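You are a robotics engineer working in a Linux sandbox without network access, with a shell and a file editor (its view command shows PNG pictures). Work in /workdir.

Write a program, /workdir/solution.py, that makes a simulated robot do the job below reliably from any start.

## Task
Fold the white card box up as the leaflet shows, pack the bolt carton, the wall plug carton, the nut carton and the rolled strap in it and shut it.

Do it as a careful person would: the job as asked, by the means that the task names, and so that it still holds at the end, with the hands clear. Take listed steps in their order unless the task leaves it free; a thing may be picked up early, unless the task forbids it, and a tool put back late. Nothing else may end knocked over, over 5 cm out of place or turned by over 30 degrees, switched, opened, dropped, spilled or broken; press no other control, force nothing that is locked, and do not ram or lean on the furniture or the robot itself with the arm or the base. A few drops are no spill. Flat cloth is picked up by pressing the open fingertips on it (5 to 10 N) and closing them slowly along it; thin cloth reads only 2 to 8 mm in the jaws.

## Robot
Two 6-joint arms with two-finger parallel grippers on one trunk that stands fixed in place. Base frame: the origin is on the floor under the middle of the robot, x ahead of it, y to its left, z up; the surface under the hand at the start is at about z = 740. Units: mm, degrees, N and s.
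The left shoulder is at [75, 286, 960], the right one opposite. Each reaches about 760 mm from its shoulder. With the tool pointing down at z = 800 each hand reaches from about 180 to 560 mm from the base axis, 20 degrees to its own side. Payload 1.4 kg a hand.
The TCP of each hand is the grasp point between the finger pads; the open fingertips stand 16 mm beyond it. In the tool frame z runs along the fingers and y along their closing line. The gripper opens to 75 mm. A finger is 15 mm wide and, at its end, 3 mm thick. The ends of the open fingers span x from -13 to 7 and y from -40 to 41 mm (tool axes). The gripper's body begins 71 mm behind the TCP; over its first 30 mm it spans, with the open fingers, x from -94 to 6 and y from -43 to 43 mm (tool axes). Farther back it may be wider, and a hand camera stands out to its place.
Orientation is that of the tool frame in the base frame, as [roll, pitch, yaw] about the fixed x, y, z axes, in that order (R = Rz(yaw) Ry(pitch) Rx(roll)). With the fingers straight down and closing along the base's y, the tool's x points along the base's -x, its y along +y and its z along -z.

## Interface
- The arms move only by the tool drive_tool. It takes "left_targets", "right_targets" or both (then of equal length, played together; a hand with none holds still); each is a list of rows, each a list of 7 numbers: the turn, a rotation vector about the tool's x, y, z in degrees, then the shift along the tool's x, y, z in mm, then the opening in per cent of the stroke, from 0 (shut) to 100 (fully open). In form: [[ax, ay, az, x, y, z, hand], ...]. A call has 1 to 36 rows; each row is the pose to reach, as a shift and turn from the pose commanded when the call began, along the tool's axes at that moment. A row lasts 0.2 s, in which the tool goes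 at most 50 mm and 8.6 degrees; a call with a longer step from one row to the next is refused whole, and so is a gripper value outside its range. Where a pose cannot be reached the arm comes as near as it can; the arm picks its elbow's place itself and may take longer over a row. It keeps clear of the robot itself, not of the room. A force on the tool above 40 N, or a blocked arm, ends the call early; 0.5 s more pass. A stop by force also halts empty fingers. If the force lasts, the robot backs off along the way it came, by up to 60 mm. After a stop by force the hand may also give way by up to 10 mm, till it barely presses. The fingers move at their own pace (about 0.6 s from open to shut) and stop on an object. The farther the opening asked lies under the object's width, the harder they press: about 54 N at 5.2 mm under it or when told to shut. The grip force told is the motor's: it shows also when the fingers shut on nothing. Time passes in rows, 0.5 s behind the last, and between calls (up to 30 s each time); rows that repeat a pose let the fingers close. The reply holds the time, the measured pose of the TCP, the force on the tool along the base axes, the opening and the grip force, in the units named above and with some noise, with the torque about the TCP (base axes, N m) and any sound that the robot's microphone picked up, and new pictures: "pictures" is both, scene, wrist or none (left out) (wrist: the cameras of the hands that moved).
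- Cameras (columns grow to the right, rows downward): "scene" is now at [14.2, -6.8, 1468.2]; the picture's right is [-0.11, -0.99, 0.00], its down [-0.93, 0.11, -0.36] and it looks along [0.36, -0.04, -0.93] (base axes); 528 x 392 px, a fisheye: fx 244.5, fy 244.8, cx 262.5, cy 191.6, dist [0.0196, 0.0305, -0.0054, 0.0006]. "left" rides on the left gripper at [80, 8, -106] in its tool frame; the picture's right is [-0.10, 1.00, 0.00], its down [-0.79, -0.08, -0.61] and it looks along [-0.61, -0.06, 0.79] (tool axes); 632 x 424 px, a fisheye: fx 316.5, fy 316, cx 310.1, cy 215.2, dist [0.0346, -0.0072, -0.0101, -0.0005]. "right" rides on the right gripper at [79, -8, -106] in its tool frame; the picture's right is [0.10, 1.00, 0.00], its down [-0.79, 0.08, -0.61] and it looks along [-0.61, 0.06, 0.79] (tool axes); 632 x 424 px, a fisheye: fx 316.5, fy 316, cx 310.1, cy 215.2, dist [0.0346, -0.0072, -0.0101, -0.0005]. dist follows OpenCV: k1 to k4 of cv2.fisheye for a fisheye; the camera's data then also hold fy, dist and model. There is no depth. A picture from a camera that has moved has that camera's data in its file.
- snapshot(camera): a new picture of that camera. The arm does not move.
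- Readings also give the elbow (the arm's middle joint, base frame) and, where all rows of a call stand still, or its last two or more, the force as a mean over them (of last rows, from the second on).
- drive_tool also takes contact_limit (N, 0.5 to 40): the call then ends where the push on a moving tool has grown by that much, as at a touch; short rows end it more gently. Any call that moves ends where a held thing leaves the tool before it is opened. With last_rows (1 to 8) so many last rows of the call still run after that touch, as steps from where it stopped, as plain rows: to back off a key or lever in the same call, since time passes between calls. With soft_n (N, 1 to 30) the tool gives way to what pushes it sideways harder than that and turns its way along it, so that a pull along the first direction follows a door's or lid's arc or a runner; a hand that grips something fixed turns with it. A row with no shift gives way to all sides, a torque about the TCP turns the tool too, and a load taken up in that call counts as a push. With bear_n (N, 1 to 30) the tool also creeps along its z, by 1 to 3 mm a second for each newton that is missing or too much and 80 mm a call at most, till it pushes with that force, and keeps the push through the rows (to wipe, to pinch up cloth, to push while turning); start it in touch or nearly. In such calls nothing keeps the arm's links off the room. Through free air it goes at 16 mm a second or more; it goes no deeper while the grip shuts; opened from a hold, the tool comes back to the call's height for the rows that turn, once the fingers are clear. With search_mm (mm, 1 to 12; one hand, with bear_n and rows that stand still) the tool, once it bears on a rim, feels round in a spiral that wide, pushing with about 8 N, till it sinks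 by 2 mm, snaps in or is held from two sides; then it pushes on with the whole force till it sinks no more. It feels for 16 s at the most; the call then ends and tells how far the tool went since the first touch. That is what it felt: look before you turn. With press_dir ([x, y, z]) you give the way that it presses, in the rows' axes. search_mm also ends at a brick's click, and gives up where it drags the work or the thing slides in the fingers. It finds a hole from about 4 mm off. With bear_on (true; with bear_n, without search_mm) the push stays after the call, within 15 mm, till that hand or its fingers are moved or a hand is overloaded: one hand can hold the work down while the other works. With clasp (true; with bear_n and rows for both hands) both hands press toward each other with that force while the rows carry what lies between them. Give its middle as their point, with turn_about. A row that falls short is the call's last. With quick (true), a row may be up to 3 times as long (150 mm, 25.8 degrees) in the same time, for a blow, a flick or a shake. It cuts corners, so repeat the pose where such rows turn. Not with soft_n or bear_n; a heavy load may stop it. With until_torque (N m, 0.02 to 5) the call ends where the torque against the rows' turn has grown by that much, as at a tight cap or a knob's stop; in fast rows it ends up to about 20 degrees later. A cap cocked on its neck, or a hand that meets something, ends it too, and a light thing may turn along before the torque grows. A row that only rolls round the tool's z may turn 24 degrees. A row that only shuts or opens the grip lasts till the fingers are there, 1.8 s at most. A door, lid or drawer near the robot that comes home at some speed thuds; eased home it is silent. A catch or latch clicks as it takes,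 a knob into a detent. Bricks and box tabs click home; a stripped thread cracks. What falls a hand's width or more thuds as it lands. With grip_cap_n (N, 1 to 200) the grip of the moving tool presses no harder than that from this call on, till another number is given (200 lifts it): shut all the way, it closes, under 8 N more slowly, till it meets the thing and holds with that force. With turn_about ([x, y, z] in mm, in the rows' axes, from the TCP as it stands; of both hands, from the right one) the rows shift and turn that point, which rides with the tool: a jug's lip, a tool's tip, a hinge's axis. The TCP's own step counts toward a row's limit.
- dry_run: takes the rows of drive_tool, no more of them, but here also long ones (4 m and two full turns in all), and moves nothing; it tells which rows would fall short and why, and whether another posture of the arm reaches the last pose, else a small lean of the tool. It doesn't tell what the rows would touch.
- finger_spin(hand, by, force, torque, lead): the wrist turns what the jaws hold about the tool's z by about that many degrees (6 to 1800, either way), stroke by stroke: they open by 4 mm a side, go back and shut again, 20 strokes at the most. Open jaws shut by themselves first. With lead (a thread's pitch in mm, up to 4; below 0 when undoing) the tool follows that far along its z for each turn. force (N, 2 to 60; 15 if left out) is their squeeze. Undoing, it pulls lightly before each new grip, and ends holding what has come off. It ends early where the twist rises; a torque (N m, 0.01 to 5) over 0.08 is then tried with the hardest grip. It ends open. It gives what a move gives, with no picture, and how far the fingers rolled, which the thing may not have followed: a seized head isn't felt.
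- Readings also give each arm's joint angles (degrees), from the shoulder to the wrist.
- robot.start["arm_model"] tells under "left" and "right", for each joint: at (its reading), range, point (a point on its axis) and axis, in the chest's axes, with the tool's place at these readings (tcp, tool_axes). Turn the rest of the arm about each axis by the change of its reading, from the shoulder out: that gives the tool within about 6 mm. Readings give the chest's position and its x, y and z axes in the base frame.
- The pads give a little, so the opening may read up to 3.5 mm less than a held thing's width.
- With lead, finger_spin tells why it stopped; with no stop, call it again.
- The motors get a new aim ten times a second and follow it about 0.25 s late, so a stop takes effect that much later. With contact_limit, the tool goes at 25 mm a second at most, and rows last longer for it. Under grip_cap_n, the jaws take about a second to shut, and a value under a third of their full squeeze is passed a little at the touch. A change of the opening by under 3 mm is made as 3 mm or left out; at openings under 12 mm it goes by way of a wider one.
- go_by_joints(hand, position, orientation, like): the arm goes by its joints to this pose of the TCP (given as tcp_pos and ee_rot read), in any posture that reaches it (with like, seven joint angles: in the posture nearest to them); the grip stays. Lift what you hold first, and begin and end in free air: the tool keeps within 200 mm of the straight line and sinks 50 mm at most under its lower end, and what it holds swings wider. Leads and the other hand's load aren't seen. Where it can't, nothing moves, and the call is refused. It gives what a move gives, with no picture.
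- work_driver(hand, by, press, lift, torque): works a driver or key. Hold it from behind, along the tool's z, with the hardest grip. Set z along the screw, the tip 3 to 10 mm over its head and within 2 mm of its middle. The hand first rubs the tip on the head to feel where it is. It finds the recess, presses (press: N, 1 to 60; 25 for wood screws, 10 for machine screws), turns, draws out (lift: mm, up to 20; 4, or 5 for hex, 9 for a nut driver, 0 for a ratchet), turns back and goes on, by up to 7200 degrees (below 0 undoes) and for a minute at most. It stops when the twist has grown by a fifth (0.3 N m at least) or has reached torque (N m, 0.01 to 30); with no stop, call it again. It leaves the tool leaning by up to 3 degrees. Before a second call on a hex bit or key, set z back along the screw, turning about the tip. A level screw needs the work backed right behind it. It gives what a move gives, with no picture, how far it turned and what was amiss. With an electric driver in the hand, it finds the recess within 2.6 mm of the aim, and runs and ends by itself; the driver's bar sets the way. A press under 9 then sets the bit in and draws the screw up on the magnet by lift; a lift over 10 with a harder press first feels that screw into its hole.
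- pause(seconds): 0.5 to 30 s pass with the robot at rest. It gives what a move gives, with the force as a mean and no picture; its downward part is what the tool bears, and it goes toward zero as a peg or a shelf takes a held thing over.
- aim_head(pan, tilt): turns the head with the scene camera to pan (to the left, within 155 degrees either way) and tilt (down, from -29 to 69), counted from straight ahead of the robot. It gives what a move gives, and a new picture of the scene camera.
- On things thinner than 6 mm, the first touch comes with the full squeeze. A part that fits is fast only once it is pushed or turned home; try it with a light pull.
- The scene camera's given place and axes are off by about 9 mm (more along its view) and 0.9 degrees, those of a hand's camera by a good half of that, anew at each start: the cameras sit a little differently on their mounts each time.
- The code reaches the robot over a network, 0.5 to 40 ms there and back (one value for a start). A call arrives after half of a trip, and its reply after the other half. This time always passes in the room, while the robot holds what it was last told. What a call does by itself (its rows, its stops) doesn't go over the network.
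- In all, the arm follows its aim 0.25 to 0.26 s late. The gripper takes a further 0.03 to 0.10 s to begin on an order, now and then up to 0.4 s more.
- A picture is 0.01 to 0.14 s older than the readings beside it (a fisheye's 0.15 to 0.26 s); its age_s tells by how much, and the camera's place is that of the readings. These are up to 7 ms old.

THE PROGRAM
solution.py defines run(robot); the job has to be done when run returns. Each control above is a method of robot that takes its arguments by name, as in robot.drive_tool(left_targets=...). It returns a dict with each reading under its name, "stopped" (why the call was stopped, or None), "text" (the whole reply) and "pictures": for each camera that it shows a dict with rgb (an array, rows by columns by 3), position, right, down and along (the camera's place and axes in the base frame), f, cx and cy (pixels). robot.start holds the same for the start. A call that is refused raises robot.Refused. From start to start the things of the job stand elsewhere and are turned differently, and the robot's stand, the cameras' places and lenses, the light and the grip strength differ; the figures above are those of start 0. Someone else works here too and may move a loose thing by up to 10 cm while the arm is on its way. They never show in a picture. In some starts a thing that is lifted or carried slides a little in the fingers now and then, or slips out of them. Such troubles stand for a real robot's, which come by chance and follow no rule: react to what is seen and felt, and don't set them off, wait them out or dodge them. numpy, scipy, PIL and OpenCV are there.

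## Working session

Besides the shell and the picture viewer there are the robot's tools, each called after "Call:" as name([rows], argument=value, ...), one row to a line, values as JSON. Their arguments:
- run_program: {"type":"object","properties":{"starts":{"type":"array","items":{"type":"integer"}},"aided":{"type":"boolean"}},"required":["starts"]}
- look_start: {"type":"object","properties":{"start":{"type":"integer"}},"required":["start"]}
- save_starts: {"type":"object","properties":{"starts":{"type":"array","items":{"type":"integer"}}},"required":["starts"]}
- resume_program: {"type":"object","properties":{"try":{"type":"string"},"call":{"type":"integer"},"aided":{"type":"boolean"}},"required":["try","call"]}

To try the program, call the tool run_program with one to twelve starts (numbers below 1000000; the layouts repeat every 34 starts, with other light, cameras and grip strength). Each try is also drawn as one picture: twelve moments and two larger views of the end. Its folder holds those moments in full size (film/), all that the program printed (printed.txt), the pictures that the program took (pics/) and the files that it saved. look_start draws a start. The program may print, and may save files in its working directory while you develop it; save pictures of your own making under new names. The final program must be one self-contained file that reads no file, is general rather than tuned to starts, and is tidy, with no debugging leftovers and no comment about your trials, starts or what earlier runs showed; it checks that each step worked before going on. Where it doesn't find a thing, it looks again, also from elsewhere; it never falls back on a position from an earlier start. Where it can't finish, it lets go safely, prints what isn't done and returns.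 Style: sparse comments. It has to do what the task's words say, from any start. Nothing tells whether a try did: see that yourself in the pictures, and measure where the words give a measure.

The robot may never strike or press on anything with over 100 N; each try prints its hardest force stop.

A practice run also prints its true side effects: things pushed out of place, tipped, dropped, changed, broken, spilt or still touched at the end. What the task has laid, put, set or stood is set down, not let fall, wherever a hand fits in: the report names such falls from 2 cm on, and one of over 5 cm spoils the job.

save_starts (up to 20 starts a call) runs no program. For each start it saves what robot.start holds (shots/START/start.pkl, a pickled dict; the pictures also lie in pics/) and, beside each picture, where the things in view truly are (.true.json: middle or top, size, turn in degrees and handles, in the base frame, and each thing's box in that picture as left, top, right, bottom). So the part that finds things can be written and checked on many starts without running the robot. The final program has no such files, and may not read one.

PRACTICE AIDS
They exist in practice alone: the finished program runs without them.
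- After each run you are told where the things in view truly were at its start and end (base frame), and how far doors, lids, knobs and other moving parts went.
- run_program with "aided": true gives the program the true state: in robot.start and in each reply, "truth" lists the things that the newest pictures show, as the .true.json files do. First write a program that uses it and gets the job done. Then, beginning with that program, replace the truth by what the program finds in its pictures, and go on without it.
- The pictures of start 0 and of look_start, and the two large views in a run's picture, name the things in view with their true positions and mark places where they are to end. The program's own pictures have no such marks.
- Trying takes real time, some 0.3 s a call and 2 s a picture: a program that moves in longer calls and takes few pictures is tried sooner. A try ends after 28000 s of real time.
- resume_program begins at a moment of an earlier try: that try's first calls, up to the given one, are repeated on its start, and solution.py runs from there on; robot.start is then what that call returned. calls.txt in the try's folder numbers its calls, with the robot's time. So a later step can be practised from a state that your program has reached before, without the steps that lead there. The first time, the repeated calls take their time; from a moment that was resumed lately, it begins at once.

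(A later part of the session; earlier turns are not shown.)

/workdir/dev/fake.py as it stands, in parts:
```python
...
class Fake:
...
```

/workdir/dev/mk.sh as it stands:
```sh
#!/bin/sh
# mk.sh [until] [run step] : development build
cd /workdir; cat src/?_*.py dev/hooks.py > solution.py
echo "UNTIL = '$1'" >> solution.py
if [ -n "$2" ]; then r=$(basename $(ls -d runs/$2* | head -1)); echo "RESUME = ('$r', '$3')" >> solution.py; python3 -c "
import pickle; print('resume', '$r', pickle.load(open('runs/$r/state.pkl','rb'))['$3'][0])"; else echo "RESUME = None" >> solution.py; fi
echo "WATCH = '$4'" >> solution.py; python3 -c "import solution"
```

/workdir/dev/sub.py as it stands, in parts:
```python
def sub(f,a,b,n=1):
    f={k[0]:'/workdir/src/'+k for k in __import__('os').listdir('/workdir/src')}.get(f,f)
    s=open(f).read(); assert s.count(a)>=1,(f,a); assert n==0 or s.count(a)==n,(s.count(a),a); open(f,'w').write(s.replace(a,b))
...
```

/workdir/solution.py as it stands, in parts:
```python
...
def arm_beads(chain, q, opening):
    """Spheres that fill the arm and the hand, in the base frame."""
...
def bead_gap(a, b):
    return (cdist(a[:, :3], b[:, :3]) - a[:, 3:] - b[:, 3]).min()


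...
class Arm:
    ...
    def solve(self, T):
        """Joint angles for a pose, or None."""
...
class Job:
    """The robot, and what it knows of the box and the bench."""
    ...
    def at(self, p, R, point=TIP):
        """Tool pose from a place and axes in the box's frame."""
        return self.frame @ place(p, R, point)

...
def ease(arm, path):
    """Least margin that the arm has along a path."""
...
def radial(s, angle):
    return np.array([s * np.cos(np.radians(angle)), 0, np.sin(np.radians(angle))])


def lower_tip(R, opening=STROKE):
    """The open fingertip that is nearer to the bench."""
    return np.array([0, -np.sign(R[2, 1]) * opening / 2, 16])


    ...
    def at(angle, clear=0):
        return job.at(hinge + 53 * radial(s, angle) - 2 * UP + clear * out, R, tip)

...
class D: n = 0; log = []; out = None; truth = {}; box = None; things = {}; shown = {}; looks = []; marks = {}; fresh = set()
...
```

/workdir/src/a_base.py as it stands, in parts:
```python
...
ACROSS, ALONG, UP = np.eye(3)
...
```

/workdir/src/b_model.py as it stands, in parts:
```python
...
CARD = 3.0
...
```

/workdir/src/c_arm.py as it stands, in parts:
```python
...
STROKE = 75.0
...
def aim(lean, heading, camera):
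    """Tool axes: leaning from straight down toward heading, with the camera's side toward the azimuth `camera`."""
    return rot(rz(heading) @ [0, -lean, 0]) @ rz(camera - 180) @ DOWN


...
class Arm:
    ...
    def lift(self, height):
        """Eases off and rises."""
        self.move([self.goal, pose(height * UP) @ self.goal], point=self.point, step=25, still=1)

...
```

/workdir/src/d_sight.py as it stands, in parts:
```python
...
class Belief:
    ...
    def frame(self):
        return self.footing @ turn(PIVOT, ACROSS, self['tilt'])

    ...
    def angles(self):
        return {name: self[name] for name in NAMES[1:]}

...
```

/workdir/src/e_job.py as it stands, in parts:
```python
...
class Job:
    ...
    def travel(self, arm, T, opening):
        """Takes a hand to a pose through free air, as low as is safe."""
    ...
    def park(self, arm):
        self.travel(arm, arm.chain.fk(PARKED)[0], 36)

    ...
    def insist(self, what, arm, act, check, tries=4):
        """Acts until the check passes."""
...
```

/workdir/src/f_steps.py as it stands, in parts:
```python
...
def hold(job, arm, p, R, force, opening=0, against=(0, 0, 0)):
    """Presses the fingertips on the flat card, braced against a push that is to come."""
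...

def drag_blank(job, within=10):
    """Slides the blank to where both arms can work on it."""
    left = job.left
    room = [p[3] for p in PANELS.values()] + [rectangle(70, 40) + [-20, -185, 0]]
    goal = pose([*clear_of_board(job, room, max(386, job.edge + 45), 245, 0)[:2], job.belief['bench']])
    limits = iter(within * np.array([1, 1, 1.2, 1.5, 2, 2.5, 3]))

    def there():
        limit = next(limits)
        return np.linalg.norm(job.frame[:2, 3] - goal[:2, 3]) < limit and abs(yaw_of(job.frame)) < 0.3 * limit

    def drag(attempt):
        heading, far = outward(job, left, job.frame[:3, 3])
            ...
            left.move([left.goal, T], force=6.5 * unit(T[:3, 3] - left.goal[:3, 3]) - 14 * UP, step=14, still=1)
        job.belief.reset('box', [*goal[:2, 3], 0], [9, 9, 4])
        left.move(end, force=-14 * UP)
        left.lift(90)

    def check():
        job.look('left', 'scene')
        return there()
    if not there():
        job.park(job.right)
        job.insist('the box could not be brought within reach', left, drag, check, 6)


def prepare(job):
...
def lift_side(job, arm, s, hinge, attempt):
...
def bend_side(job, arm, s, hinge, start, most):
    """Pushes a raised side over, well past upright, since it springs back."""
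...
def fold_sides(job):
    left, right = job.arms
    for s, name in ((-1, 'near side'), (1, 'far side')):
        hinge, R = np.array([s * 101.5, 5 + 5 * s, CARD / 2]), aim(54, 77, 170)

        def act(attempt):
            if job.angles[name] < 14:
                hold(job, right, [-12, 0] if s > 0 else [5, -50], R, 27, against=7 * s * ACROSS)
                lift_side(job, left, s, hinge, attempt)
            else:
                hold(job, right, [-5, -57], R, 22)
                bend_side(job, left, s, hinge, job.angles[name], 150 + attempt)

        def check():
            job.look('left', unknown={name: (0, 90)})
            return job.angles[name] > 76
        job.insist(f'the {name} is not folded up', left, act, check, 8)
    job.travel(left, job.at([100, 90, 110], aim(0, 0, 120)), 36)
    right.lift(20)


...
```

```bash
cd /workdir; sed -n 326,455p src/f_steps.py
```

```text
            wall, top, inner, r, push, down = a + t * (b - a)
            p, behind = on_front(wall, top, inner, r), on_front(wall, 0, 0, 42, 'wall')
            lean = np.clip(np.degrees(np.arctan2(*(p - behind)[:0:-1])), 2, 52)
            corner = np.interp(wall + top + inner + lean, [170, 190], [3, 0])
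            gap = (p - (behind if lean > 2.1 else on_front(wall, 0, 0, 52.9, 'wall'))) @ rx(lean) @ ALONG - corner
            add(p, lean, gap, corner, push, down)
    return plan


def roll_front(job, arm):
    plan = roll_plan(job, *(max(job.angles[name], 0) for name in ('wall', 'top', 'inner')))
    job.travel(arm, pose(job.along([0, -40, 12])) @ plan[0][0], 0)
    arm.move(pose(job.along([0, -12, 0])) @ plan[0][0])
    # The fingers stay a little open until they are down, or they would seize the wall too high.
    slack = [max(0, 24 - gap) * (k > len(plan) - 6) for k, (_, gap, _) in enumerate(plan)]
    arm.play([(pose(job.along(s / 2 * ALONG)) @ T, gap + s, F) for (T, gap, F), s in zip(plan, slack)], still=3)
    # The tabs scrape on the floor; lifting the pinched wall lets them slide to their slots.
    for rise in (3, 6, 9, 12):
        arm.move(pose(rise * UP) @ plan[-1][0], 6, still=2)
        if arm.gap < 12:
            break
    arm.move(plan[-1][0], force=-2 * UP)


def lock_tabs(job, arm, pincher, attempt):
    """Presses on the top of the pinched wall, so that the tabs drop into their slots as the pinch opens."""
    R, spot = aim(8, 180, 90), np.array([68, -72.5 + (0, 3, -3)[attempt % 3], 57])
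    clicks = job.clicks
    for name, angle in (('wall', 89.5), ('top', 74), ('inner', 105)):
        job.belief.reset(name, angle, 1)
    if arm.busy:
        arm.lift(20)
    job.approach(arm, lambda: job.at(spot + 22 * UP, R), 0, stray=2, loose={'near side': 3, 'far side': 3})
    arm.move([job.at(spot, R)] * 2, force=[-3 * UP, -8 * UP], step=8, still=1)
    for force in (8, 14, 20):
        arm.move(arm.goal, force=-force * UP)
        pincher.grip(16 if job.clicks == clicks else 30, 4)
        if job.clicks > clicks:
            break
        pincher.grip(3)
    pincher.grip(30)
    arm.move([arm.goal] * 2, force=[-14 * UP, -20 * UP], still=3)
    arm.lift(50)


def fold_front(job):
    left, right = job.arms

    def pin_floor():
        if not left.busy:
            hold(job, left, [-15, 22], aim(22, -90, 180), 23, against=-4 * ALONG)

    def start(attempt):
        pin_floor()
        if job.angles['wall'] < 9 and job.angles['top'] < 30:
            lift_front(job, right, attempt)
        else:
            crease_top(job, right, left)

    def started():
        job.look('right', unknown={'wall': (0, 28), 'top': (0, 60)}, loose={'inner': 2})
        return job.angles['top'] > 35

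    def roll(attempt):
        if job.angles['top'] + job.angles['inner'] > 160:
            take_wall(job, right, FRONT, 42)
        else:
            pin_floor()
            roll_front(job, right)
        if 7 < right.gap < 17:
            lock_tabs(job, left, right, attempt)
        right.grip(30)
        right.move([right.goal @ pose([0, 0, -30]), pose(35 * UP) @ right.goal @ pose([0, 0, -30])], still=2)

    def locked():
        home, job.clicks = job.clicks > 0, 0
        job.belief['wall'] = 89
        if not left.busy:
            job.travel(left, job.at([20, 50, 110], aim(22, -90, 180)), 0)
        job.travel(right, job.at([-40, -130, 130], aim(25, 70, 190)), 60)
        standing = {'wall': (89, 89), 'top': (88, 88) if home else (72, 72), 'inner': (92, 92) if home else (106, 106)}
        sprung = {'wall': (10, 55), 'top': (50, 50), 'inner': (0, 60)}
        job.look('right', 'scene', stray=2, unknown=[standing, sprung], loose={'near side': 3, 'far side': 3})
        return home and job.angles['top'] + job.angles['inner'] > 160
    job.travel(right, job.at([-20, -200, 70], aim(16, 90, 180)), STROKE)
    job.insist('the front wall is not folded up', right, start, started, 8)
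    job.clicks = 0
    job.insist("the inner wall's tabs have not clicked home", right, roll, locked, 5)
    for name, angle in (('wall', 89.5), ('top', 88), ('inner', 91.5)):
        job.belief.reset(name, angle, 0.2)
    job.park(right)


# Back wall and lid

def take_wall(job, arm, u, lean):
    """Grips the front wall, to steer the box by it."""
    grasp = place([u, -73.3, 27], aim(lean, 0, 180))
    for _ in range(3):
        job.approach(arm, lambda: job.frame @ pose(48 * UP) @ grasp, 32, stray=2)
        arm.move(job.frame @ grasp, still=1)
        arm.grip(3)
        if 6 < arm.gap < 17:
            job.grasp = grasp
            return
        arm.grip(32)
        arm.lift(50)
    raise Failed('the front wall could not be gripped')


def steer(job, arm, x=None, y=None, yaw=None, tilt=0):
    """Slides the gripped box over the bench, or tips it forward."""
    was = np.r_[job.belief['box'], job.belief['tilt']]
    goal = np.array([*(was[:3] if x is None else (x, y, yaw)), tilt])
    path = [pose([s[0], s[1], job.belief['bench']], rz(s[2])) @ turn(PIVOT, ACROSS, s[3]) @ job.grasp
            for s in np.linspace(was, goal, 6 if x is None else 14)]
    job.belief.reset('box', goal[:3], [3, 3, 1.5] if x is None else [6, 6, 3])
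    job.belief.reset('tilt', tilt, 2 if tilt else 0.5)
    arm.move(path, force=-(1 if tilt else 2.5) * UP, still=2)


def let_go(job, arm):
    arm.grip(26)
    arm.lift(60)
    job.belief.reset('tilt', 0, 0.05)


def raise_back(job, arm, holder):
    """Tips the box so that the lid comes off the bench, reaches under it and sweeps it upright."""
    footing = job.belief.footing
```

```bash
cd /workdir; cat src/c_arm.py src/e_job.py
```

```text
TIP = np.array([0.0, 0.0, 16.0])
STROKE = 75.0
SOFT = np.array([0.19, 0.19, 0.19, 2.3, 3.0, 5.7])  # give of the motors, degrees per N m
FLEX = np.array([0.1, 0.08, 0.05, 0.6, 0.6, 0.8])  # give beyond the motors, which no reading shows
DRAG = np.array([0.1, 0.38, 0.33, 0.5, 0.5, 0.4])  # lag from friction, degrees
PLAY = np.array([0.11, 0.08, 0.03, 0.1, 0.1, 0.12])


def aim(lean, heading, camera):
    """Tool axes: leaning from straight down toward heading, with the camera's side toward the azimuth `camera`."""
    return rot(rz(heading) @ [0, -lean, 0]) @ rz(camera - 180) @ DOWN


def place(p, R, point=TIP):
    """Tool pose that puts its `point` at p."""
    return pose(np.asarray(p, float) - R @ point, R)


class Arm:
    """One arm. Poses given to it are true ones; `zero` holds the errors of its joint readings."""

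    def __init__(self, job, h):
        self.job, self.h = job, h
        self.chain = Chain(job.now, h)
        self.zero = np.zeros(6)
        self.opening = min(STROKE, job.now[h + '_opening'])
        self.point, self.adrift, self.recovering = TIP, False, False
        self.resync()
        self.seen_at = self.aimed

    def resync(self):
        self.cmd, self.push, self.drag = read_pose(self.job.now, self.h), np.zeros(3), np.zeros(6)
        self.aimed = self.joints

    def set_zero(self, zero):
        self.aimed, self.zero = self.aimed + zero - self.zero, zero

    @property
    def other(self):
        return self.job.arms[self.h == 'left']

    @property
    def busy(self):
        return self.push.any() or self.gap > self.opening + 2

    @property
    def readings(self):
        return np.array(self.job.now[self.h + '_joint angles'])[self.chain.k]

    @property
    def joints(self):
        return self.readings + self.sag(self.readings, self.push, self.point)[0]

    @property
    def tool(self):
        return self.chain.fk(self.joints)[0]

    @property
    def goal(self):
        return self.chain.fk(self.aimed)[0]

    @property
    def force(self):
        return np.array(self.job.now[self.h + '_wrist_force'])

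    @property
    def gap(self):
        return self.job.now[self.h + '_opening']

    def beads(self):
        return arm_beads(self.chain, self.joints, self.gap)

    def sag(self, q, push, point):
        """How far the joints lie from their readings, and the torque that the push takes."""
        T, pts, axes = self.chain.fk(q)
        weight = np.cross(axes, apply(T, [-20, 0, -110]) - pts)[:, 2] * -0.008
        torque = np.cross(axes, apply(T, point) - pts) @ push / 1000
        return self.zero + FLEX * (weight - torque) - PLAY * self.drag / DRAG, torque

    def solve(self, T):
        """Joint angles for a pose, or None."""
        x, y = T[:2, 3] - self.chain.point[0, :2]
        swing = np.degrees(np.arctan2(y, x)) * np.sign(self.chain.axis[0, 2])
        for roll in (0, 80, -80):
            q, miss = self.chain.ik(T, [swing, 40, 90, 40, 90, roll], 60)
            if miss < 0.5:
                return q

    def rows(self, path, openings, forces, point, step):
        """Commands that lead through the poses, allowing for the joints' give and friction."""
        rows, q, drag = [], self.aimed, self.drag
        was = self.goal, self.opening, self.push
        for now in zip(path, openings, forces):
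            D = inv(was[0]) @ now[0]
            n = int(max(np.linalg.norm(D[:3, 3]) / step, np.linalg.norm(rotvec(D)) / 7)) + 1
            for t in np.arange(1, n + 1) / n:
                T, gap, F = blend(was[0], now[0], t), was[1] + t * (now[1] - was[1]), was[2] + t * (now[2] - was[2])
                before, (q, miss) = q, self.chain.ik(T, q)
                if miss > 6:
                    self.drag = drag
                    raise Failed(f'the {self.h} arm cannot reach {T[:3, 3].round()}')
                self.drag = np.clip(self.drag + 4 * (q - before), -DRAG, DRAG)
                sag, torque = self.sag(q, F, point)
                command = np.clip(q - sag + SOFT * torque + self.drag, self.chain.lo, self.chain.hi)
                rows.append((self.chain.fk(command)[0], gap))
            was = now
        self.aimed = q
        return rows

    def move(self, path, opening=None, force=(0, 0, 0), point=TIP, step=35, still=0, carrying=False):
        """Drives through the poses, leaning on the joints so as to push with `force` at `point` there."""
        path = path if isinstance(path, list) else [path]
        if np.ndim(opening) == 0 and opening is not None:
            self.opening = opening
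        openings = np.broadcast_to(self.opening if opening is None else opening, len(path))
        forces = np.broadcast_to(np.asarray(force, float), (len(path), 3))
        rows = self.rows(path, openings, forces, point, step)
        self.push, self.point = forces[-1], point
        self.send(rows + rows[-1:] * still, carrying)

    def play(self, plan, **options):
        """Moves through rows of pose, opening and force."""
        poses, openings, forces = zip(*plan)
        self.move(list(poses), openings, forces, **{'step': 14, **options})

    def grip(self, opening, still=3):
        self.move(self.goal, opening, self.push, self.point, still=still)

    def lift(self, height):
        """Eases off and rises."""
        self.move([self.goal, pose(height * UP) @ self.goal], point=self.point, step=25, still=1)

    def send(self, rows, carrying=False):
        """Plays commanded poses. A stop lets both arms go slack, so the other one is set to work again."""
        while rows:
            part, last = [], self.cmd
            for G, gap in rows:
                D = inv(last) @ G
                n = int(max(np.linalg.norm(D[:3, 3]) / 48, np.linalg.norm(rotvec(D)) / 8.3)) + 1
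                part += [(blend(last, G, (i + 1) / n), gap) for i in range(n)]
                last = G
            part, rows = part[:36], part[36:]
            targets = [[*rotvec(E), *E[:3, 3], float(np.clip(100 * gap / STROKE, 0, 100))]
                       for G, gap in part for E in [inv(self.cmd) @ G]]
            reply = self.job.call('drive_tool', **{self.h + '_targets': targets})
            self.cmd, self.opening = part[-1]
            if reply['stopped'] or 'out of reach' in reply['text']:
                self.cmd, self.adrift = read_pose(reply, self.h), True
            if reply['stopped']:
                other = self.other
                held, other.cmd, other.adrift = other.cmd, read_pose(reply, other.h), True
                if other.busy and not self.recovering:
                    other.recovering = True
                    try:
                        other.send([(held, other.opening)] * 2)
                    finally:
                        other.recovering = False
                row = re.search(r'row (\d+)', reply['stopped'])
                if carrying or 'held thing' not in reply['stopped'] or not row:
                    self.resync()
                    raise Stopped(f"the {self.h} arm was {reply['stopped']}")
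                rows = part[int(row[1]) - 1:] + rows

    def anchor(self):
        """After a stop the commanded pose is only roughly known; this sets it anew."""
        if self.adrift:
            self.adrift = False
            angles = Rot.from_matrix(self.cmd[:3, :3]).as_euler('xyz', degrees=True)
            try:
                self.job.call('go_by_joints', hand=self.h, position=self.cmd[:3, 3].tolist(), orientation=angles.tolist(),
                              like=list(self.job.now[self.h + '_joint angles']))
            except self.job.robot.Refused:
                self.adrift = True


PARKED = np.array([-45, 15, 100, 60, 90, 0.0])


def between(q0, q1, step=7):
    return list(np.linspace(q0, q1, int(np.abs(q1 - q0).max() / step) + 2)[1:])


def solid(outline, height):
    return [np.vstack([outline, outline + height * UP])]


class Job:
    """The robot, and what it knows of the box and the bench."""

    def __init__(self, robot):
        self.robot, self.now = robot, dict(robot.start)
        self.belief = Belief()
        self.arms = self.left, self.right = Arm(self, 'left'), Arm(self, 'right')
        self.white, self.items, self.packed = {}, {}, set()
        self.edge = self.board = self.grasp = None
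        self.clicks = self.stops = 0

    def call(self, control, **arguments):
        reply = dict(getattr(self.robot, control)(**arguments))
        self.clicks += str(reply.get('heard')).count('click')
        stops = int(re.match(r'\d+', str(reply.get('stops so far', self.stops)))[0])
        if stops > self.stops:
            self.stops, reply['stopped'] = stops, reply.get('stopped') or 'stopped by force'
        self.now.update(reply)
        return reply

    def wait(self, seconds):
        self.call('pause', seconds=seconds)

    @property
    def frame(self):
        return self.belief.frame

    @property
    def angles(self):
        return self.belief.angles

    def at(self, p, R, point=TIP):
        """Tool pose from a place and axes in the box's frame."""
        return self.frame @ place(p, R, point)

    def along(self, v):
        return self.frame[:3, :3] @ v

    # Seeing

    def drift(self, arm, q):
        """The slack in an arm's joints is new after a long move."""
        keep = np.exp(-np.abs(q - arm.seen_at).max() / 30 - 0.05)
        self.belief.loosen(arm.h + ' slack', SLACK * np.sqrt(1 - keep ** 2), keep)
        arm.seen_at = q
        self.trim()

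    def trim(self):
        for arm in self.arms:
            arm.set_zero(self.belief[arm.h + ' zero'] + self.belief[arm.h + ' slack'])

    def view(self, camera):
        arm = self.arms[HANDS.index(camera)] if camera in HANDS else None
        view = View(self.call('snapshot', camera=camera)['pictures'][camera], arm)
        if arm:
            self.drift(arm, arm.aimed)
        self.belief.aim_view(view)
        view.mask(np.vstack([a.beads() + [0, 0, 0, 4 * (a is not arm)] for a in self.arms]))
        view.white = self.white.setdefault(camera, view.whitest())
        return view

    def search(self, belief, view, reach, yaws):
        """Sets the box where its outline matches the white in the picture."""
        shape = [apply(T, np.c_[PANELS[name][3], np.full(len(PANELS[name][3]), CARD)])
                 for name, T in unfold(turn(PIVOT, ACROSS, belief['tilt']), belief.angles).items()]
        _, T = view.find('card', shape, belief.footing[:3, 3], reach, 6, yaws, 24)
        belief.reset('box', [*T[:2, 3], yaw_of(T)], [9, 9, 2.5])

    def fit(self, prior, views, cases):
        """Best fit over the ranges of the unknown angles: support, share of the edges seen, and the belief."""
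        best = None
        for case in cases:
            for values in itertools.product(*[np.linspace(a, b, int((b - a + 14) / 15) + 1) for a, b in case.values()]):
                belief = prior.copy()
                for name, value in zip(case, values):
                    belief.reset(name, value, 6)
                trial = *belief.fit(views), belief
                best = trial if best is None or trial[0] > best[0] else best
        return best

    def look(self, *cameras, stray=1.0, unknown={}, loose={}):
        """Takes pictures and brings the belief up to date. `unknown` gives a range for each crease that may
        lie anywhere in it, or a list of such cases; `loose` a spread for those that may have shifted a little."""
        views = [self.view(camera) for camera in cameras]
        cases = unknown if isinstance(unknown, list) else [unknown]
        self.belief.loosen('box', [stray, stray, stray / 2.5])
        for name, spread in loose.items():
            self.belief.loosen(name, spread)
        support, share, belief = self.fit(self.belief, views, cases)
        if share < 0.5 and not any(arm.busy for arm in self.arms):
            if 'scene' not in cameras:
                views.append(self.view('scene'))
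                support, share, belief = self.fit(self.belief, views, cases)
            moved = self.belief.copy()
            for name in cases[0]:
                moved[name] = belief[name]
            self.search(moved, next(v for v in views if not v.arm), 150, moved['box'][2] + np.arange(-48, 49, 6))
            trial = self.fit(moved, views, cases)
            if trial[0] > support + 5:
                support, share, belief = trial
        if share > 0.25 or unknown:
            self.belief = belief
        for view in views:
            self.belief.aim_view(view)
        self.trim()
        self.views, self.sure = views, share > 0.4

    def spot(self, name, view, at, reach):
        """Looks for an item in a picture, and notes it if it is there."""
        outline, bench = ITEMS[name][0], self.belief['bench']
        yaws = np.arange(0, 180, 9) if len(outline) == 4 else [0]
        cell = 2 if view.arm else 3.5
        score, T = view.find(name, solid(outline, ITEM_HEIGHT), at, reach, cell, yaws, 9)
        if score < 0.5:
            return False
        grid = np.c_[np.mgrid[-80:81:5, -50:51:5].reshape(2, -1).T, np.zeros(33 * 21)]
        around = view.project(apply(T, grid[np.abs(outline_distance(outline[:, :2], grid[:, :2]) - 14) < 9]))
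        board, wood = ((sample(view.likeness(ground), around, 0) > 0).sum() for ground in ('board', 'wood'))
        inside = outline_distance(PANELS['floor'][3], apply(inv(self.frame), T[None, :3, 3])[:, :2])[0] < 0
        z = bench + (CARD if inside else BOARD_HEIGHT * (board > 0.7 * wood))
        if abs(z - T[2, 3]) > 1:
            score, T = view.find(name, solid(outline, ITEM_HEIGHT), [*T[:2, 3], z], 40, cell, yaws, 9)
        self.items[name] = T
        return True

    # Moving

    def blocks(self):
        """Outline and top of what stands on the bench, and of the leaflet behind it."""
        bench, found = self.belief['bench'], []
        if self.board is not None:
            outline = apply(self.board, BOARD)[:, :2]
            found += [(outline, bench + BOARD_HEIGHT),
                      (rectangle(600, 600)[:, :2] + [self.edge + 300, outline[:, 1].min() - 320], bench + 50)]
            found += [(rectangle(200, 900)[:, :2] + [self.edge + 462 + 0.36 * z, outline[:, 1].max() + 480], bench + z + 60)
                      for z in range(0, 300, 60)]
        return found + [(apply(T, ITEMS[name][0])[:, :2], T[2, 3] + ITEM_HEIGHT) for name, T in self.items.items()]

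    def clearance(self, arm, q, opening, scene):
        balls, (poses, other, blocks) = arm_beads(arm.chain, q, opening), scene
        return np.array([min(card_gaps(balls, poses).values()), bead_gap(balls, other),
                         min((balls[:, 2] - balls[:, 3]).min() - self.belief['bench'], plate_gap(balls)), block_gap(balls, blocks)])

    def travel(self, arm, T, opening):
        """Takes a hand to a pose through free air, as low as is safe."""
        q1 = arm.solve(T)
        if q1 is None:
            raise Failed(f'the {arm.h} arm cannot reach {T[:3, 3].round()}')
        self.drift(arm, q1)
        q0, scene = arm.aimed, (unfold(self.frame, self.angles), arm.other.beads(), self.blocks())
        ends = np.minimum(self.clearance(arm, q0, arm.opening, scene), self.clearance(arm, q1, opening, scene))
        need, best = np.minimum(ends - 3, [14, 30, 10, 14]), None
        for height in (0, 45, 80, 120, 170, 230, 290):
            vias = [arm.chain.ik(pose(UP * max(0, self.belief['bench'] + height - apply(G, TIP)[2])) @ G, q)[0]
                    for G, q in ((arm.goal, q0), (T, q1))]
            vias = np.clip(vias, arm.chain.lo + [5, 5, 15, 5, 5, 5], arm.chain.hi - 5)
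            legs = between(q0, vias[0], 3), between(*vias), between(vias[1], q1, 3)
            gaps = [arm.opening] * len(legs[0]) + list(np.linspace(arm.opening, opening, len(legs[1]))) + [opening] * len(legs[2])
            way = sum(legs, [])
            short = min((self.clearance(arm, q, gap, scene) - need).min() for q, gap in zip(way, gaps))
            if best is None or short > best[0]:
                best = short, way, gaps
            if short >= 0:
                break
        arm.move([arm.chain.fk(q)[0] for q in best[1][:-1]] + [T], best[2], step=45, still=2)
        arm.anchor()

    def approach(self, arm, target, opening, *cameras, **sight):
        """Travels to the pose that target() gives and looks from there, again if that shifts the pose."""
        for _ in range(3):
            T = target()
            self.travel(arm, T, opening)
            self.look(arm.h, *cameras, **sight)
            if np.linalg.norm(target()[:3, 3] - T[:3, 3]) < 12:
                return

    def park(self, arm):
        self.travel(arm, arm.chain.fk(PARKED)[0], 36)

    def back_off(self, arm):
        arm.resync()
        if 1 < arm.gap < 60:
            arm.grip(arm.gap + 14)
        arm.move(pose(15 * UP) @ arm.goal @ pose([0, 0, -25]), still=1)

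    def insist(self, what, arm, act, check, tries=4):
        """Acts until the check passes."""
        for attempt in range(tries):
            try:
                act(attempt)
            except Stopped:
                self.back_off(arm)
            if check():
                return
        raise Failed(what)
```

```bash
cd /workdir; cat src/a_base.py src/b_model.py
```

```text
import itertools
import re

import numpy as np
import cv2
from scipy.ndimage import grey_dilation, map_coordinates
from scipy.spatial.distance import cdist
from scipy.spatial.transform import Rotation as Rot

HANDS = ('left', 'right')
DOWN = np.diag([-1.0, 1.0, -1.0])
ACROSS, ALONG, UP = np.eye(3)


class Failed(Exception):
    """A step could not be done."""


class Stopped(Failed):
    """A move ended early."""


def unit(v):
    v = np.asarray(v, float)
    return v / np.linalg.norm(v)


def rot(v):
    """Rotation matrix of a rotation vector in degrees."""
    return cv2.Rodrigues(np.radians(np.asarray(v, float)))[0]


def rotvec(R):
    return Rot.from_matrix(R[:3, :3]).as_rotvec(degrees=True)


def rx(a):
    return rot([a, 0, 0])


def rz(a):
    return rot([0, 0, a])


def pose(p=(0, 0, 0), R=np.eye(3)):
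    T = np.eye(4)
    T[:3, :3], T[:3, 3] = R, p
    return T


def inv(T):
    return pose(-T[:3, :3].T @ T[:3, 3], T[:3, :3].T)


def apply(T, p):
    return np.asarray(p, float) @ T[:3, :3].T + T[:3, 3]


def turn(point, axis, angle):
    R = rot(np.asarray(axis, float) * angle)
    return pose(point - R @ point, R)


def blend(A, B, t):
    return pose(A[:3, 3] + t * (B[:3, 3] - A[:3, 3]), A[:3, :3] @ rot(t * rotvec(A[:3, :3].T @ B[:3, :3])))


def yaw_of(T):
    return azimuth(T[:, 0])


def azimuth(v):
    return np.degrees(np.arctan2(v[1], v[0]))


def read_pose(r, h):
    return pose(r[h + '_tcp_pos'], Rot.from_euler('xyz', r[h + '_ee_rot'], degrees=True).as_matrix())


class Chain:
    """Kinematics of one arm in the base frame."""

    def __init__(self, start, h):
        m = start['arm_model'][h]
        k = [i for i, r in enumerate(m['range']) if r[1] > r[0]]
        self.k = k
        chest = np.round(np.array(start['chest position']) / 10) * 10
        self.at = np.array(m['at'])[k]
        self.lo, self.hi = np.array(m['range'])[k].T
        self.point = np.array(m['point'])[k] + chest
        self.axis = np.array([unit(a) for a in np.array(m['axis'])[k]])
        self.tool = pose(m['tcp'] + chest, Rot.from_matrix(np.array(m['tool_axes']).T).as_matrix())

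    def fk(self, q):
        T, pts, axes = np.eye(4), [], []
        for p, a, d in zip(self.point, self.axis, q - self.at):
            pts.append(apply(T, p))
            axes.append(T[:3, :3] @ a)
            T = T @ turn(p, a, d)
        return T @ self.tool, np.array(pts), np.array(axes)

    def ik(self, goal, q, steps=40):
        q = np.array(q, float)
        for _ in range(steps):
            T, pts, axes = self.fk(q)
            e = np.r_[goal[:3, 3] - T[:3, 3], 3 * rotvec(goal[:3, :3] @ T[:3, :3].T)]
            if np.abs(e).max() < 0.05:
                break
            J = np.vstack([np.radians(np.cross(axes, T[:3, 3] - pts)).T, 3 * axes.T])
            dq = np.linalg.solve(J.T @ J + 0.01 * np.eye(6), J.T @ e)
            q = np.clip(q + dq * min(1, 25 / np.abs(dq).max()), self.lo, self.hi)
        return q, np.linalg.norm(e)


class Camera:
    """Fisheye camera; T is its pose in whatever frame the points are given in."""

    def __init__(self, pic):
        self.rgb = pic.get('rgb')
        self.f = np.array([pic['f'], pic.get('fy', pic['f'])])
        self.c = np.array([pic['cx'], pic['cy']])
        self.k = np.array(pic.get('dist', [0, 0, 0, 0]), float)
        R = np.array([pic['right'], pic['down'], pic['along']], float).T
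        self.T = pose(pic['position'], Rot.from_matrix(R).as_matrix())

    def warp(self, t):
        t2 = t * t
        return t * (1 + t2 * (self.k[0] + t2 * (self.k[1] + t2 * (self.k[2] + t2 * self.k[3]))))

    def pixel(self, q):
        r = np.hypot(q[..., 0], q[..., 1]) + 1e-9
        t = np.minimum(np.arctan2(r, q[..., 2]), 1.5)
        return q[..., :2] * (self.warp(t) / r)[..., None] * self.f + self.c

    def project(self, p, T=None):
        return self.pixel(apply(inv(self.T if T is None else T), p))

    def ray(self, uv):
        d = (np.asarray(uv, float) - self.c) / self.f
        td = np.linalg.norm(d, axis=-1) + 1e-9
        t = td.copy()
        for _ in range(8):
            t = t * td / self.warp(t)
        return np.concatenate([d * (np.sin(t) / td)[..., None], np.cos(t)[..., None]], -1)

    def on_plane(self, uv, z, T=None):
        T = self.T if T is None else T
        d = self.ray(uv) @ T[:3, :3].T
        return T[:3, 3] + d * ((z - T[2, 3]) / d[..., 2])[..., None]


# The blank, in its own frame: origin under the middle of the floor, x across, y toward the lid.
CARD = 3.0


def mirrored(half):
    return half + [(-x, y) for x, y in half[::-1]]


def make_panels():
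    """name: (parent, point on the crease, crease axis, outline)"""
    p = {'floor': (None, (0, 0), (1, 0), mirrored([(101.5, -76.5), (101.5, 76.5)])),
         'wall': ('floor', (0, -76.6), (-1, 0), mirrored([(98, -129.6), (98, -76.6)])),
         'top': ('wall', (0, -129.6), (-1, 0), mirrored([(98, -136.3), (98, -129.6)])),
         'inner': ('top', (0, -136.3), (-1, 0), mirrored([(40, -187.5), (41, -190), (73, -190), (74, -187.5),
                                                          (96, -187.5), (98, -136.3)])),
         'back': ('floor', (0, 76.6), (1, 0), mirrored([(98, 76.6), (98, 129.9)])),
         'lid': ('back', (0, 129.9), (1, 0), mirrored([(97, 129.9), (97, 273)])),
         'flap': ('lid', (0, 273), (1, 0), mirrored([(93, 273), (81, 318)]))}
    for s, end in ((-1, 'near'), (1, 'far')):
        def shape(points, t=1):
            points = [(s * x, t * y) for x, y in points]
            return points[::s * t]
        p[end + ' side'] = ('floor', (s * 101.5, 0), (0, -s),
                            shape([(101.5, -74), (154.5, -74), (154.5, 74), (101.5, 74)]))
        for t, which in ((-1, 'front'), (1, 'back')):
            p[f'{end} {which} ear'] = (end + ' side', (0, t * 73.2), (t, 0),
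                                       shape([(104, 73.2), (153, 73.2), (153, 113), (143, 132), (104, 132)], t))
        p[end + ' wing'] = ('lid', (s * 97, 0), (0, -s),
                            shape([(97, 135), (110, 139), (122, 150), (133, 166), (142, 186), (142, 249), (97, 266)]))
    return {k: (parent, np.r_[at, CARD / 2], np.r_[axis, 0.0], np.array(outline, float))
            for k, (parent, at, axis, outline) in p.items()}


PANELS = make_panels()


def unfold(frame, angles):
    """Pose of each panel: it takes points of the flat blank to where they now are."""
    poses = {}
    for name, (parent, at, axis, _) in PANELS.items():
        poses[name] = frame if parent is None else poses[parent] @ turn(at, axis, angles.get(name, 0))
    return poses


def outline_distance(outline, p):
    """Distance of plane points from a polygon, negative inside."""
    a, d = outline, np.roll(outline, -1, 0) - outline
    w = p[:, None] - a
    t = np.clip((w * d).sum(2) / (d * d).sum(1), 0, 1)
    gap = np.linalg.norm(w - t[..., None] * d, axis=2).min(1)
    spans = (w[..., 1] >= 0) != (w[..., 1] >= d[:, 1])
    beyond = (w[..., 0] * d[:, 1] - w[..., 1] * d[:, 0]) * d[:, 1] < 0
    return np.where((spans & beyond).sum(1) % 2, -gap, gap)


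def beads(capsules):
    """Rows of x, y, z, radius along capsules."""
    return np.vstack([np.c_[np.linspace(a, b, n), np.linspace(*np.broadcast_to(r, 2), n)]
                      for a, b, r in capsules for n in [int(np.linalg.norm(np.subtract(b, a)) / np.min(r) / 0.8) + 2]])


def hand_beads(opening):
    parts = [((x, -32, z), (x, 32, z), 12) for x in (-84, -64, -44, -24, -5) for z in (-82, -93)]
    parts += [((-44, 0, -110), (-44, 0, -150), 31), ((-10, 0, -112), (75, 0, -122), 11), ((88, -6, -118), (88, 6, -118), 20)]
    for s in (-1, 1):
        for z, back in ((14, -5), (8, -10), (1, -15), (-7, -20), (-16, -25), (-26, -32), (-37, -42), (-48, -55), (-60, -80)):
            r = 1.5 + 0.125 * (16 - z)
            y = s * (opening / 2 + r)
            parts.append(((7 - r, y, z), (back + r, y, z), r))
    return beads(parts)


def arm_beads(chain, q, opening):
    """Spheres that fill the arm and the hand, in the base frame."""
    T, p, axis = chain.fk(q)
    along = rot(13.7 * axis[2]) @ unit(p[3] - p[2])
    knee = p[3] - 195 * along
    arm = beads([(p[0], p[1], 45), (p[1], p[2], 34), (p[2], knee, 46), (knee, p[3], 28), (p[2], p[3], 28),
                 (p[3] - 6 * axis[3], p[3] + 6 * axis[3], 35), (p[3], p[4], 30), (p[4] - 45 * axis[4], p[4] + 35 * axis[4], 35)])
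    hand = hand_beads(opening)
    return np.vstack([arm, np.c_[apply(T, hand[:, :3]), hand[:, 3]]])


def bead_gap(a, b):
    return (cdist(a[:, :3], b[:, :3]) - a[:, 3:] - b[:, 3]).min()


def plate_gap(balls):
    """Clearance from the plate that carries the arms."""
    b = balls[balls[:, 3] < 40]
    return (np.hypot(np.maximum(b[:, 0] - 160, 0), np.maximum(b[:, 2] - 860, 0)) - b[:, 3]).min()


def block_gap(balls, blocks):
    """Least clearance from things on the bench, each given by its outline and its top."""
    return min([(np.hypot(np.maximum(outline_distance(outline, balls[:, :2]), 0), np.maximum(balls[:, 2] - top, 0))
                 - balls[:, 3]).min() for outline, top in blocks], default=999)


def card_gaps(balls, poses):
    """Least clearance between the spheres and each panel."""
    gaps = {}
    for name, T in poses.items():
        p = apply(inv(T), balls[:, :3])
        side = np.maximum(outline_distance(PANELS[name][3], p[:, :2]), 0)
        gaps[name] = (np.hypot(side, np.maximum(np.abs(p[:, 2] - CARD / 2) - CARD / 2, 0)) - balls[:, 3]).min()
    return gaps


def touching(poses, name, point, R, opening=0, tip=(0, 0, 16)):
    """Tool pose with the tip at a panel's point, backed off its outer face until the hand just touches it."""
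    hand, out = hand_beads(opening), -poses[name][:3, 2]
    T = pose(apply(poses[name], point) + 70 * out - R @ tip, R)
    for _ in range(12):
        T[:3, 3] -= out * card_gaps(np.c_[apply(T, hand[:, :3]), hand[:, 3]], {name: poses[name]})[name]
    return T


def rectangle(length, width):
    return np.array([(1, -1, 0), (1, 1, 0), (-1, 1, 0), (-1, -1, 0)]) * [length / 2, width / 2, 0]


ITEM_HEIGHT, BOARD_HEIGHT = 22, 12
BOARD = rectangle(190, 280)
# name: (outline, width in the jaws, place on the box's floor)
ITEMS = {'bolt carton': (rectangle(112, 36), 36, (-28, -26)),
         'wall plug carton': (rectangle(75, 40), 40, (-52, 30)),
         'nut carton': (rectangle(55, 40), 40, (22, 30)),
         'rolled strap': (np.array([rz(a) @ [24, 0, 0] for a in range(0, 360, 20)]), 48, (60, -24))}
```

```bash
cd /workdir; cat dev/sub.py; cat > /tmp/e1.py <<'EOF'
exec(open('/workdir/dev/sub.py').read())
sub('f', '''        hinge, R = np.array([s * 101.5, 5 + 5 * s, CARD / 2]), aim(54, 77, 170)

        def act(attempt):
            if job.angles[name] < 14:
                hold(job, right, [-12, 0] if s > 0 else [5, -50], R, 27, against=7 * s * ACROSS)
                lift_side(job, left, s, hinge, attempt)
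            else:
                hold(job, right, [-5, -57], R, 22)
                bend_side(job, left, s, hinge, job.angles[name], 150 + attempt)
''', '''        def act(attempt):
            if job.angles[name] < 14:
                spot, R = ([4, 0], aim(48, 54, 147)) if s > 0 else ([5, -50], aim(54, 77, 170))
                hold(job, right, spot, R, 27, against=7 * s * ACROSS)
                lift_side(job, left, s, np.array([s * 101.5, 15 + 15 * s, CARD / 2]), attempt)
            else:
                hold(job, right, [-5, -57], aim(54, 77, 170), 22)
                bend_side(job, left, s, np.array([s * 101.5, 5 + 5 * s, CARD / 2]), job.angles[name], 150 + attempt)
''')
EOF
python3 /tmp/e1.py; cat dev/fake.py | head -120
```

```text
def sub(f,a,b,n=1):
    f={k[0]:'/workdir/src/'+k for k in __import__('os').listdir('/workdir/src')}.get(f,f)
    s=open(f).read(); assert s.count(a)>=1,(f,a); assert n==0 or s.count(a)==n,(s.count(a),a); open(f,'w').write(s.replace(a,b))
def cut(f,a,b,new):
    f={k[0]:'/workdir/src/'+k for k in __import__('os').listdir('/workdir/src')}.get(f,f)
    s=open(f).read(); assert s.count(a)==1,(s.count(a),a); i=s.index(a); j=s.index(b,i+1); open(f,'w').write(s[:i]+new+s[j:])
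"""Kinematic stand-in for the robot: fake.py layouts... ; checks reach and clearances offline."""
import sys,pickle,os,inspect,numpy as np
sys.path.insert(0,'/workdir')
import solution as S
from scipy.spatial.transform import Rotation as Rot
if os.environ.get('TRUE'): S.SOFT[:]=0; S.FLEX[:]=0
LY=pickle.load(open('/workdir/dev/layouts.pkl','rb'))
class Fake:
    class Refused(Exception): pass
    def __init__(s,n=0):
        s.start=pickle.load(open(f'/workdir/shots/{n}/start.pkl','rb')); s.r=dict(s.start); s.r['text']=''; s.r['pictures']={}; s.r['stopped']=None
        s.ch={h:S.Chain(s.start,h) for h in S.HANDS}; s.q={h:s.ch[h].at for h in S.HANDS}; s.cmd={h:S.read_pose(s.r,h) for h in S.HANDS}
    def drive_tool(s,**k):
        for h in S.HANDS:
            rows=k.get(h+'_targets')
            if not rows: continue
            assert len(rows)<=36,len(rows)
            A=s.cmd[h]
            for w in rows:
                T=A@S.pose(w[3:6],S.rot(w[:3])); s.q[h],e=s.ch[h].ik(T,s.q[h])
            s.cmd[h]=T; s.r=dict(s.r); g=w[6]*.75; at=S.where()
            s.r[h+'_opening']=9 if 2<g<7 else 22 if 'carry' in at and round(g)==15 else g
            s.r[h+'_tcp_pos']=T[:3,3]; s.r[h+'_ee_rot']=Rot.from_matrix(T[:3,:3]).as_euler('xyz',degrees=True); s.r[h+'_joint angles']=np.insert(s.q[h],2,0)
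        return s.r
    def __getattr__(s,n): return lambda **k:s.r
def after(name,effect):
    f=getattr(S,name)
    def dev_g(job,*a,**k):
        r=f(job,*a,**k); effect(job,*a); return r
    setattr(S,name,dev_g)
def put(job,**k):
    for n,v in k.items(): job.belief[n.replace('_',' ')]=v
after('lift_side',lambda j,a,s,*_: put(j,**{'near_side' if s<0 else 'far_side':24}))
after('bend_side',lambda j,a,s,*_: put(j,**{'near_side' if s<0 else 'far_side':84}))
after('fold_ear',lambda j,a,s,t,side,ear: put(j,**{ear:88}))
after('lift_front',lambda j,*_: put(j,wall=15)); after('crease_top',lambda j,*_: put(j,top=55,wall=13))
after('lock_tabs',lambda j,*_: setattr(j,'clicks',j.clicks+2))
after('fold_wing',lambda j,a,s,w,*_: put(j,**{w:85})); after('bend_flap',lambda j,*_: put(j,back=32,lid=25,flap=56)); after('tuck_flap',lambda j,*_: put(j,lid=80,flap=92)); after('press_lid',lambda j,*_: put(j,lid=92,flap=88))
S.Job.look=lambda *a,**k:None; S.Job.view=lambda *a:None; S.Belief.fit_fingers=lambda *a:None; S.Job.spot=lambda *a:True
after('roll_front',lambda j,*_: put(j,top=72,inner=106)); S.take_stock=lambda job:None
def survey(job):
    t=LY[N]; b=t['white card box']; job.belief['box']=[*b['centre'][:2],b['yaw']]
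    for a in job.arms: job.park(a)
    job.edge=t['edge'] or 210; job.board=S.pose([*t['fittings board']['centre'][:2],752],S.rz(t['fittings board']['yaw']))
    for k in S.ITEMS: job.items[k]=S.pose([*t[k]['centre'][:2],752],S.rz(t[k]['yaw']))
S.STEPS[0]=(survey,''); S.RESUME=None; S.UNTIL=''; S.save=lambda:None
if __name__=='__main__':
    for N in map(int,sys.argv[1:]):
        os.makedirs(f'/tmp/fk/{N}',exist_ok=True); os.chdir(f'/tmp/fk/{N}'); print('layout',N,LY[N]['edge'],end=': ')
        S.run(Fake(N)); W={}
        for l in open('notes.txt'):
            if 'LOW' in l:
                k=tuple(l.split()[3:5]); v=np.array(l.split('[')[2].split(']')[0].split(),float); W[k]=np.minimum(W.get(k,v),v)
            elif 'FAILED' in l: print(l[:200],end='')
        for k,v in W.items(): print('  ',*k,*[f'{n}={x:.0f}' for n,x,m in zip('elbow gap limit plate block'.split(),v,[30,15,1,4,3]) if x<m],flush=True)
```

```bash
cd /workdir; cat > /tmp/e2.py <<'EOF'
exec(open('/workdir/dev/sub.py').read())
sub('f', '''def drag_blank(job, within=10):
    """Slides the blank to where both arms can work on it."""
''', '''def drag_blank(job, within=10, most=np.inf):
    """Slides the blank to where both arms can work on it."""
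''')
sub('f', "max(386, job.edge + 45), 245, 0)", "np.clip(386, job.edge + 45, most), 245, 0)")
sub('f', '''    if not there():
        job.park(job.right)
        job.insist('the box could''', '''    if not there():
        if job.right.busy:
            job.right.lift(20)
        job.park(job.right)
        job.insist('the box could''')
sub('f', '''        job.insist(f'the {name} is not folded up', left, act, check, 8)
''', '''        if s > 0 and job.frame[0, 3] > job.edge + 165:
            drag_blank(job, 10, job.edge + 155)
        job.insist(f'the {name} is not folded up', left, act, check, 8)
''')
EOF
python3 /tmp/e2.py; sh dev/mk.sh; TRUE=1 python3 dev/fake.py 1 10 27 9
```

```text
layout 1 310.0: all steps done
   travel<approach<hold right gap=-6
   hold<fold_sides right gap=-9
   travel<approach<catch left gap=-8
   carry<pack right block=0
   grip<carry<pack right block=1
layout 10 210.0: all steps done
   travel<approach<hold right gap=-6
   hold<fold_sides right gap=-7
   travel<approach<catch left gap=-7 block=-0
   catch<lift_side<fold_sides left block=-1
   bend_side<fold_sides left block=-1
   roll<fold_front right plate=-3
   travel<locked<fold_front right plate=-2
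   carry<pack right block=2
   grip<carry<pack right block=2
layout 27 360.0: all steps done
   travel<approach<hold right gap=-6
   hold<fold_sides right gap=-6
   travel<approach<catch left elbow=18 gap=-5
   carry<pack right block=1
   grip<carry<pack right block=1
layout 9 260.0: all steps done
   travel<approach<hold right gap=-6
   hold<fold_sides right gap=-8
   travel<approach<catch left gap=-7
   fold_ear<fold_ears left gap=12
   carry<pack right block=-0
   grip<carry<pack right block=-0
```

```bash
cd /workdir; grep -n LOW /tmp/fk/1/notes.txt | head -20 | cut -c1-200; grep -n -A22 "def dev_check\|LOW" dev/hooks.py | head -70
```

```text
4:[37]   LOW elbow/gap/limit/plate/block travel<approach<hold right [76.5 -6.5 29.1 66.  57.9] [56.3 63.2 76.5 -7.  92.2 88.9]
5:[38]   LOW elbow/gap/limit/plate/block hold<fold_sides right [75.9 -8.7 29.1 66.  89.6] [ 56.3  65.7  75.9 -10.1  92.2  88.9]
6:[39]   LOW elbow/gap/limit/plate/block travel<approach<catch left [38.6 -7.8  4.4 66.  75.7] [  6.2  58.1  66.6  61.5  88.7 -84.1]
13:[190]   LOW elbow/gap/limit/plate/block carry<pack right [117.  434.2  55.6  66.    1.3] [ 21.   32.  119.4   5.1  61.5 -47.4]
14:[191]   LOW elbow/gap/limit/plate/block grip<carry<pack right [119.4 448.   55.6  66.    1.4] [ 21.   32.  119.4   5.1  61.5 -47.4]
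15:[198]   LOW elbow/gap/limit/plate/block carry<pack right [ 83.8 449.4  58.4  66.    0.5] [ 25.   48.9  86.4  22.6  65.9 -44.6]
16:[199]   LOW elbow/gap/limit/plate/block grip<carry<pack right [ 86.4 463.5  63.9  66.    0.6] [ 25.   48.9  86.4  22.6  65.9 -44.6]
17:[213]   LOW elbow/gap/limit/plate/block carry<pack right [ 82.7 466.8  43.8  66.    1.7] [ 23.1  47.3  85.9  36.9  77.  -50.5]
18:[214]   LOW elbow/gap/limit/plate/block grip<carry<pack right [ 85.9 477.3  51.1  66.    1.9] [ 23.1  47.3  85.9  36.9  77.  -50.5]
19:[228]   LOW elbow/gap/limit/plate/block carry<pack right [ 82.7 468.6  43.8  66.    1.7] [ 23.1  47.3  85.9  36.9  77.  -50.5]
20:[229]   LOW elbow/gap/limit/plate/block grip<carry<pack right [ 85.9 477.3  51.1  66.    1.9] [ 23.1  47.3  85.9  36.9  77.  -50.5]
64:    if (worst < [30, 15, 1, 4, 3]).any(): note('  LOW elbow/gap/limit/plate/block', where(), arm.h, worst, q)
65-    return rows
66-Job.call, Job.look, Job.spot, Arm.rows = dev_call, dev_look, dev_spot, dev_rows
67-def save():
68-    pickle.dump(D.marks, open('state.pkl', 'wb')); pickle.dump((D.log, D.looks), open('log.pkl', 'wb'))
69-def run(robot):
70-    D.out = open('notes.txt', 'w'); first = 0; D.n, D.log, D.looks, D.truth, D.box, D.things, D.shown, D.marks = 0, [], [], {}, None, {}, {}, {}
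71-    names = [s.__name__ for s, _ in STEPS]
72-    if RESUME:
73-        D.marks = pickle.load(open(f'/workdir/runs/{RESUME[0]}/state.pkl', 'rb')); first = names.index(RESUME[1])
74-        D.n, state = D.marks[RESUME[1]]; job = thaw(state, robot); D.marks = {k: v for k, v in D.marks.items() if k in names[:first]}
75-    else: job = Job(robot)
76-    for step, _ in STEPS[first:]:
77-        D.marks[step.__name__] = D.n, freeze(job); note('==', step.__name__, 'clock', job.now['clock'])
78-        if step.__name__ == UNTIL: break
79-        try: step(job)
80-        except Exception as e:
81-            note('FAILED', repr(e), '' if isinstance(e, Failed) else traceback.format_exc()); print('FAILED in', step.__name__, repr(e)); break
82-    else: print('all steps done'); note('DONE')
83-    save()
84-    if not UNTIL: withdraw(job)
```

```bash
cd /workdir; cat > /tmp/t1.py <<'EOF'
import sys; sys.path.insert(0,'/workdir'); sys.path.insert(0,'/workdir/dev')
import os; os.environ['TRUE']='1'
import numpy as np, itertools
import fake as F, solution as S
from solution import *
class R0: pass
S.D.out=open('/tmp/x.txt','w')
r=F.Fake(1); job=Job(r)
L,Rr=job.arms
for x,y in ((386,245),(405,245),(386,275)):
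  job.belief['box']=[x,y,0]; print('box',x,y)
  for v,lean in ((0,6),(15,6),(30,6),(30,3)):
    R=aim(lean,0,90); tip=lower_tip(R)
    Ts=[job.at([-161.5,v,-4],R,tip), job.at(np.array([-101.5,v,1.5])+53*radial(-1,46),R,tip), job.at(np.array([-101.5,v,1.5])+53*radial(-1,28)+[-12,0,40],aim(5,180,90),tip)]
    qs=[L.solve(T) for T in Ts]
    if any(q is None for q in qs): print(v,lean,'none'); continue
    B=[arm_beads(L.chain,q,75) for q in qs]
    out=[]
    for spot,a in (((5,-50),(54,77,170)),((-5,-57),(54,77,170)),((25,-45),(50,90,180)),((30,-30),(48,95,185)),((40,-20),(46,100,190)),((40,0),(46,100,190)),((50,-10),(40,90,180))):
        q=Rr.solve(job.at([*spot,3],aim(*a)))
        if q is None: out.append('none'); continue
        b=arm_beads(Rr.chain,q,0)
        out.append('%s g%.0f e%.0f m%.0f'%(spot,min(bead_gap(b,x) for x in B),q[2],min((q-Rr.chain.lo).min(),(Rr.chain.hi-q).min())))
    print(' v',v,'lean',lean,'ease %.0f'%ease(L,Ts),' | '.join(out))
EOF
python3 /tmp/t1.py
```

```text
box 386 245
 v 0 lean 6 ease 23 (5, -50) g22 e88 m51 | (-5, -57) g28 e92 m51 | (25, -45) g40 e63 m47 | (30, -30) g39 e41 m37 | none | none | none
 v 15 lean 6 ease 21 (5, -50) g36 e88 m51 | (-5, -57) g43 e92 m51 | (25, -45) g53 e63 m47 | (30, -30) g51 e41 m37 | none | none | none
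 v 30 lean 6 ease 20 (5, -50) g51 e88 m51 | (-5, -57) g58 e92 m51 | (25, -45) g66 e63 m47 | (30, -30) g63 e41 m37 | none | none | none
 v 30 lean 3 ease 23 (5, -50) g50 e88 m51 | (-5, -57) g57 e92 m51 | (25, -45) g64 e63 m47 | (30, -30) g60 e41 m37 | none | none | none
box 405 245
 v 0 lean 6 ease 27 (5, -50) g22 e83 m52 | (-5, -57) g28 e87 m52 | (25, -45) g40 e54 m43 | (30, -30) g39 e14 m12 | none | none | none
 v 15 lean 6 ease 25 (5, -50) g36 e83 m52 | (-5, -57) g43 e87 m52 | (25, -45) g53 e54 m43 | (30, -30) g51 e14 m12 | none | none | none
 v 30 lean 6 ease 24 (5, -50) g51 e83 m52 | (-5, -57) g58 e87 m52 | (25, -45) g66 e54 m43 | (30, -30) g63 e14 m12 | none | none | none
 v 30 lean 3 ease 27 (5, -50) g50 e83 m52 | (-5, -57) g57 e87 m52 | (25, -45) g64 e54 m43 | (30, -30) g60 e14 m12 | none | none | none
box 386 275
 v 0 lean 6 ease 20 (5, -50) g22 e80 m49 | (-5, -57) g28 e85 m49 | (25, -45) g40 e51 m41 | none | none | none | none
 v 15 lean 6 ease 19 (5, -50) g36 e80 m49 | (-5, -57) g43 e85 m49 | (25, -45) g53 e51 m41 | none | none | none | none
 v 30 lean 6 ease 18 (5, -50) g51 e80 m49 | (-5, -57) g58 e85 m49 | (25, -45) g66 e51 m41 | none | none | none | none
 v 30 lean 3 ease 21 (5, -50) g50 e80 m49 | (-5, -57) g57 e85 m49 | (25, -45) g64 e51 m41 | none | none | none | none
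```

```bash
cd /workdir; cat > /tmp/e3.py <<'EOF'
exec(open('/workdir/dev/sub.py').read())
sub('f', '''        job.insist(f'the {name} is not folded up', left, act, check, 8)
''', '''        job.travel(left, job.at([s * 130, 30 + 30 * s, 100], aim(0, 0, 90)), STROKE)
        job.insist(f'the {name} is not folded up', left, act, check, 8)
''')
EOF
python3 /tmp/e3.py; sh dev/mk.sh; TRUE=1 python3 dev/fake.py 1 10 27 | grep -v carry
```

```text
layout 1 310.0: all steps done
layout 10 210.0: all steps done
   travel<approach<catch left block=-1
   catch<lift_side<fold_sides left block=-0
   bend_side<fold_sides left block=-1
   roll<fold_front right plate=-3
   travel<locked<fold_front right plate=-2
layout 27 360.0: all steps done
```

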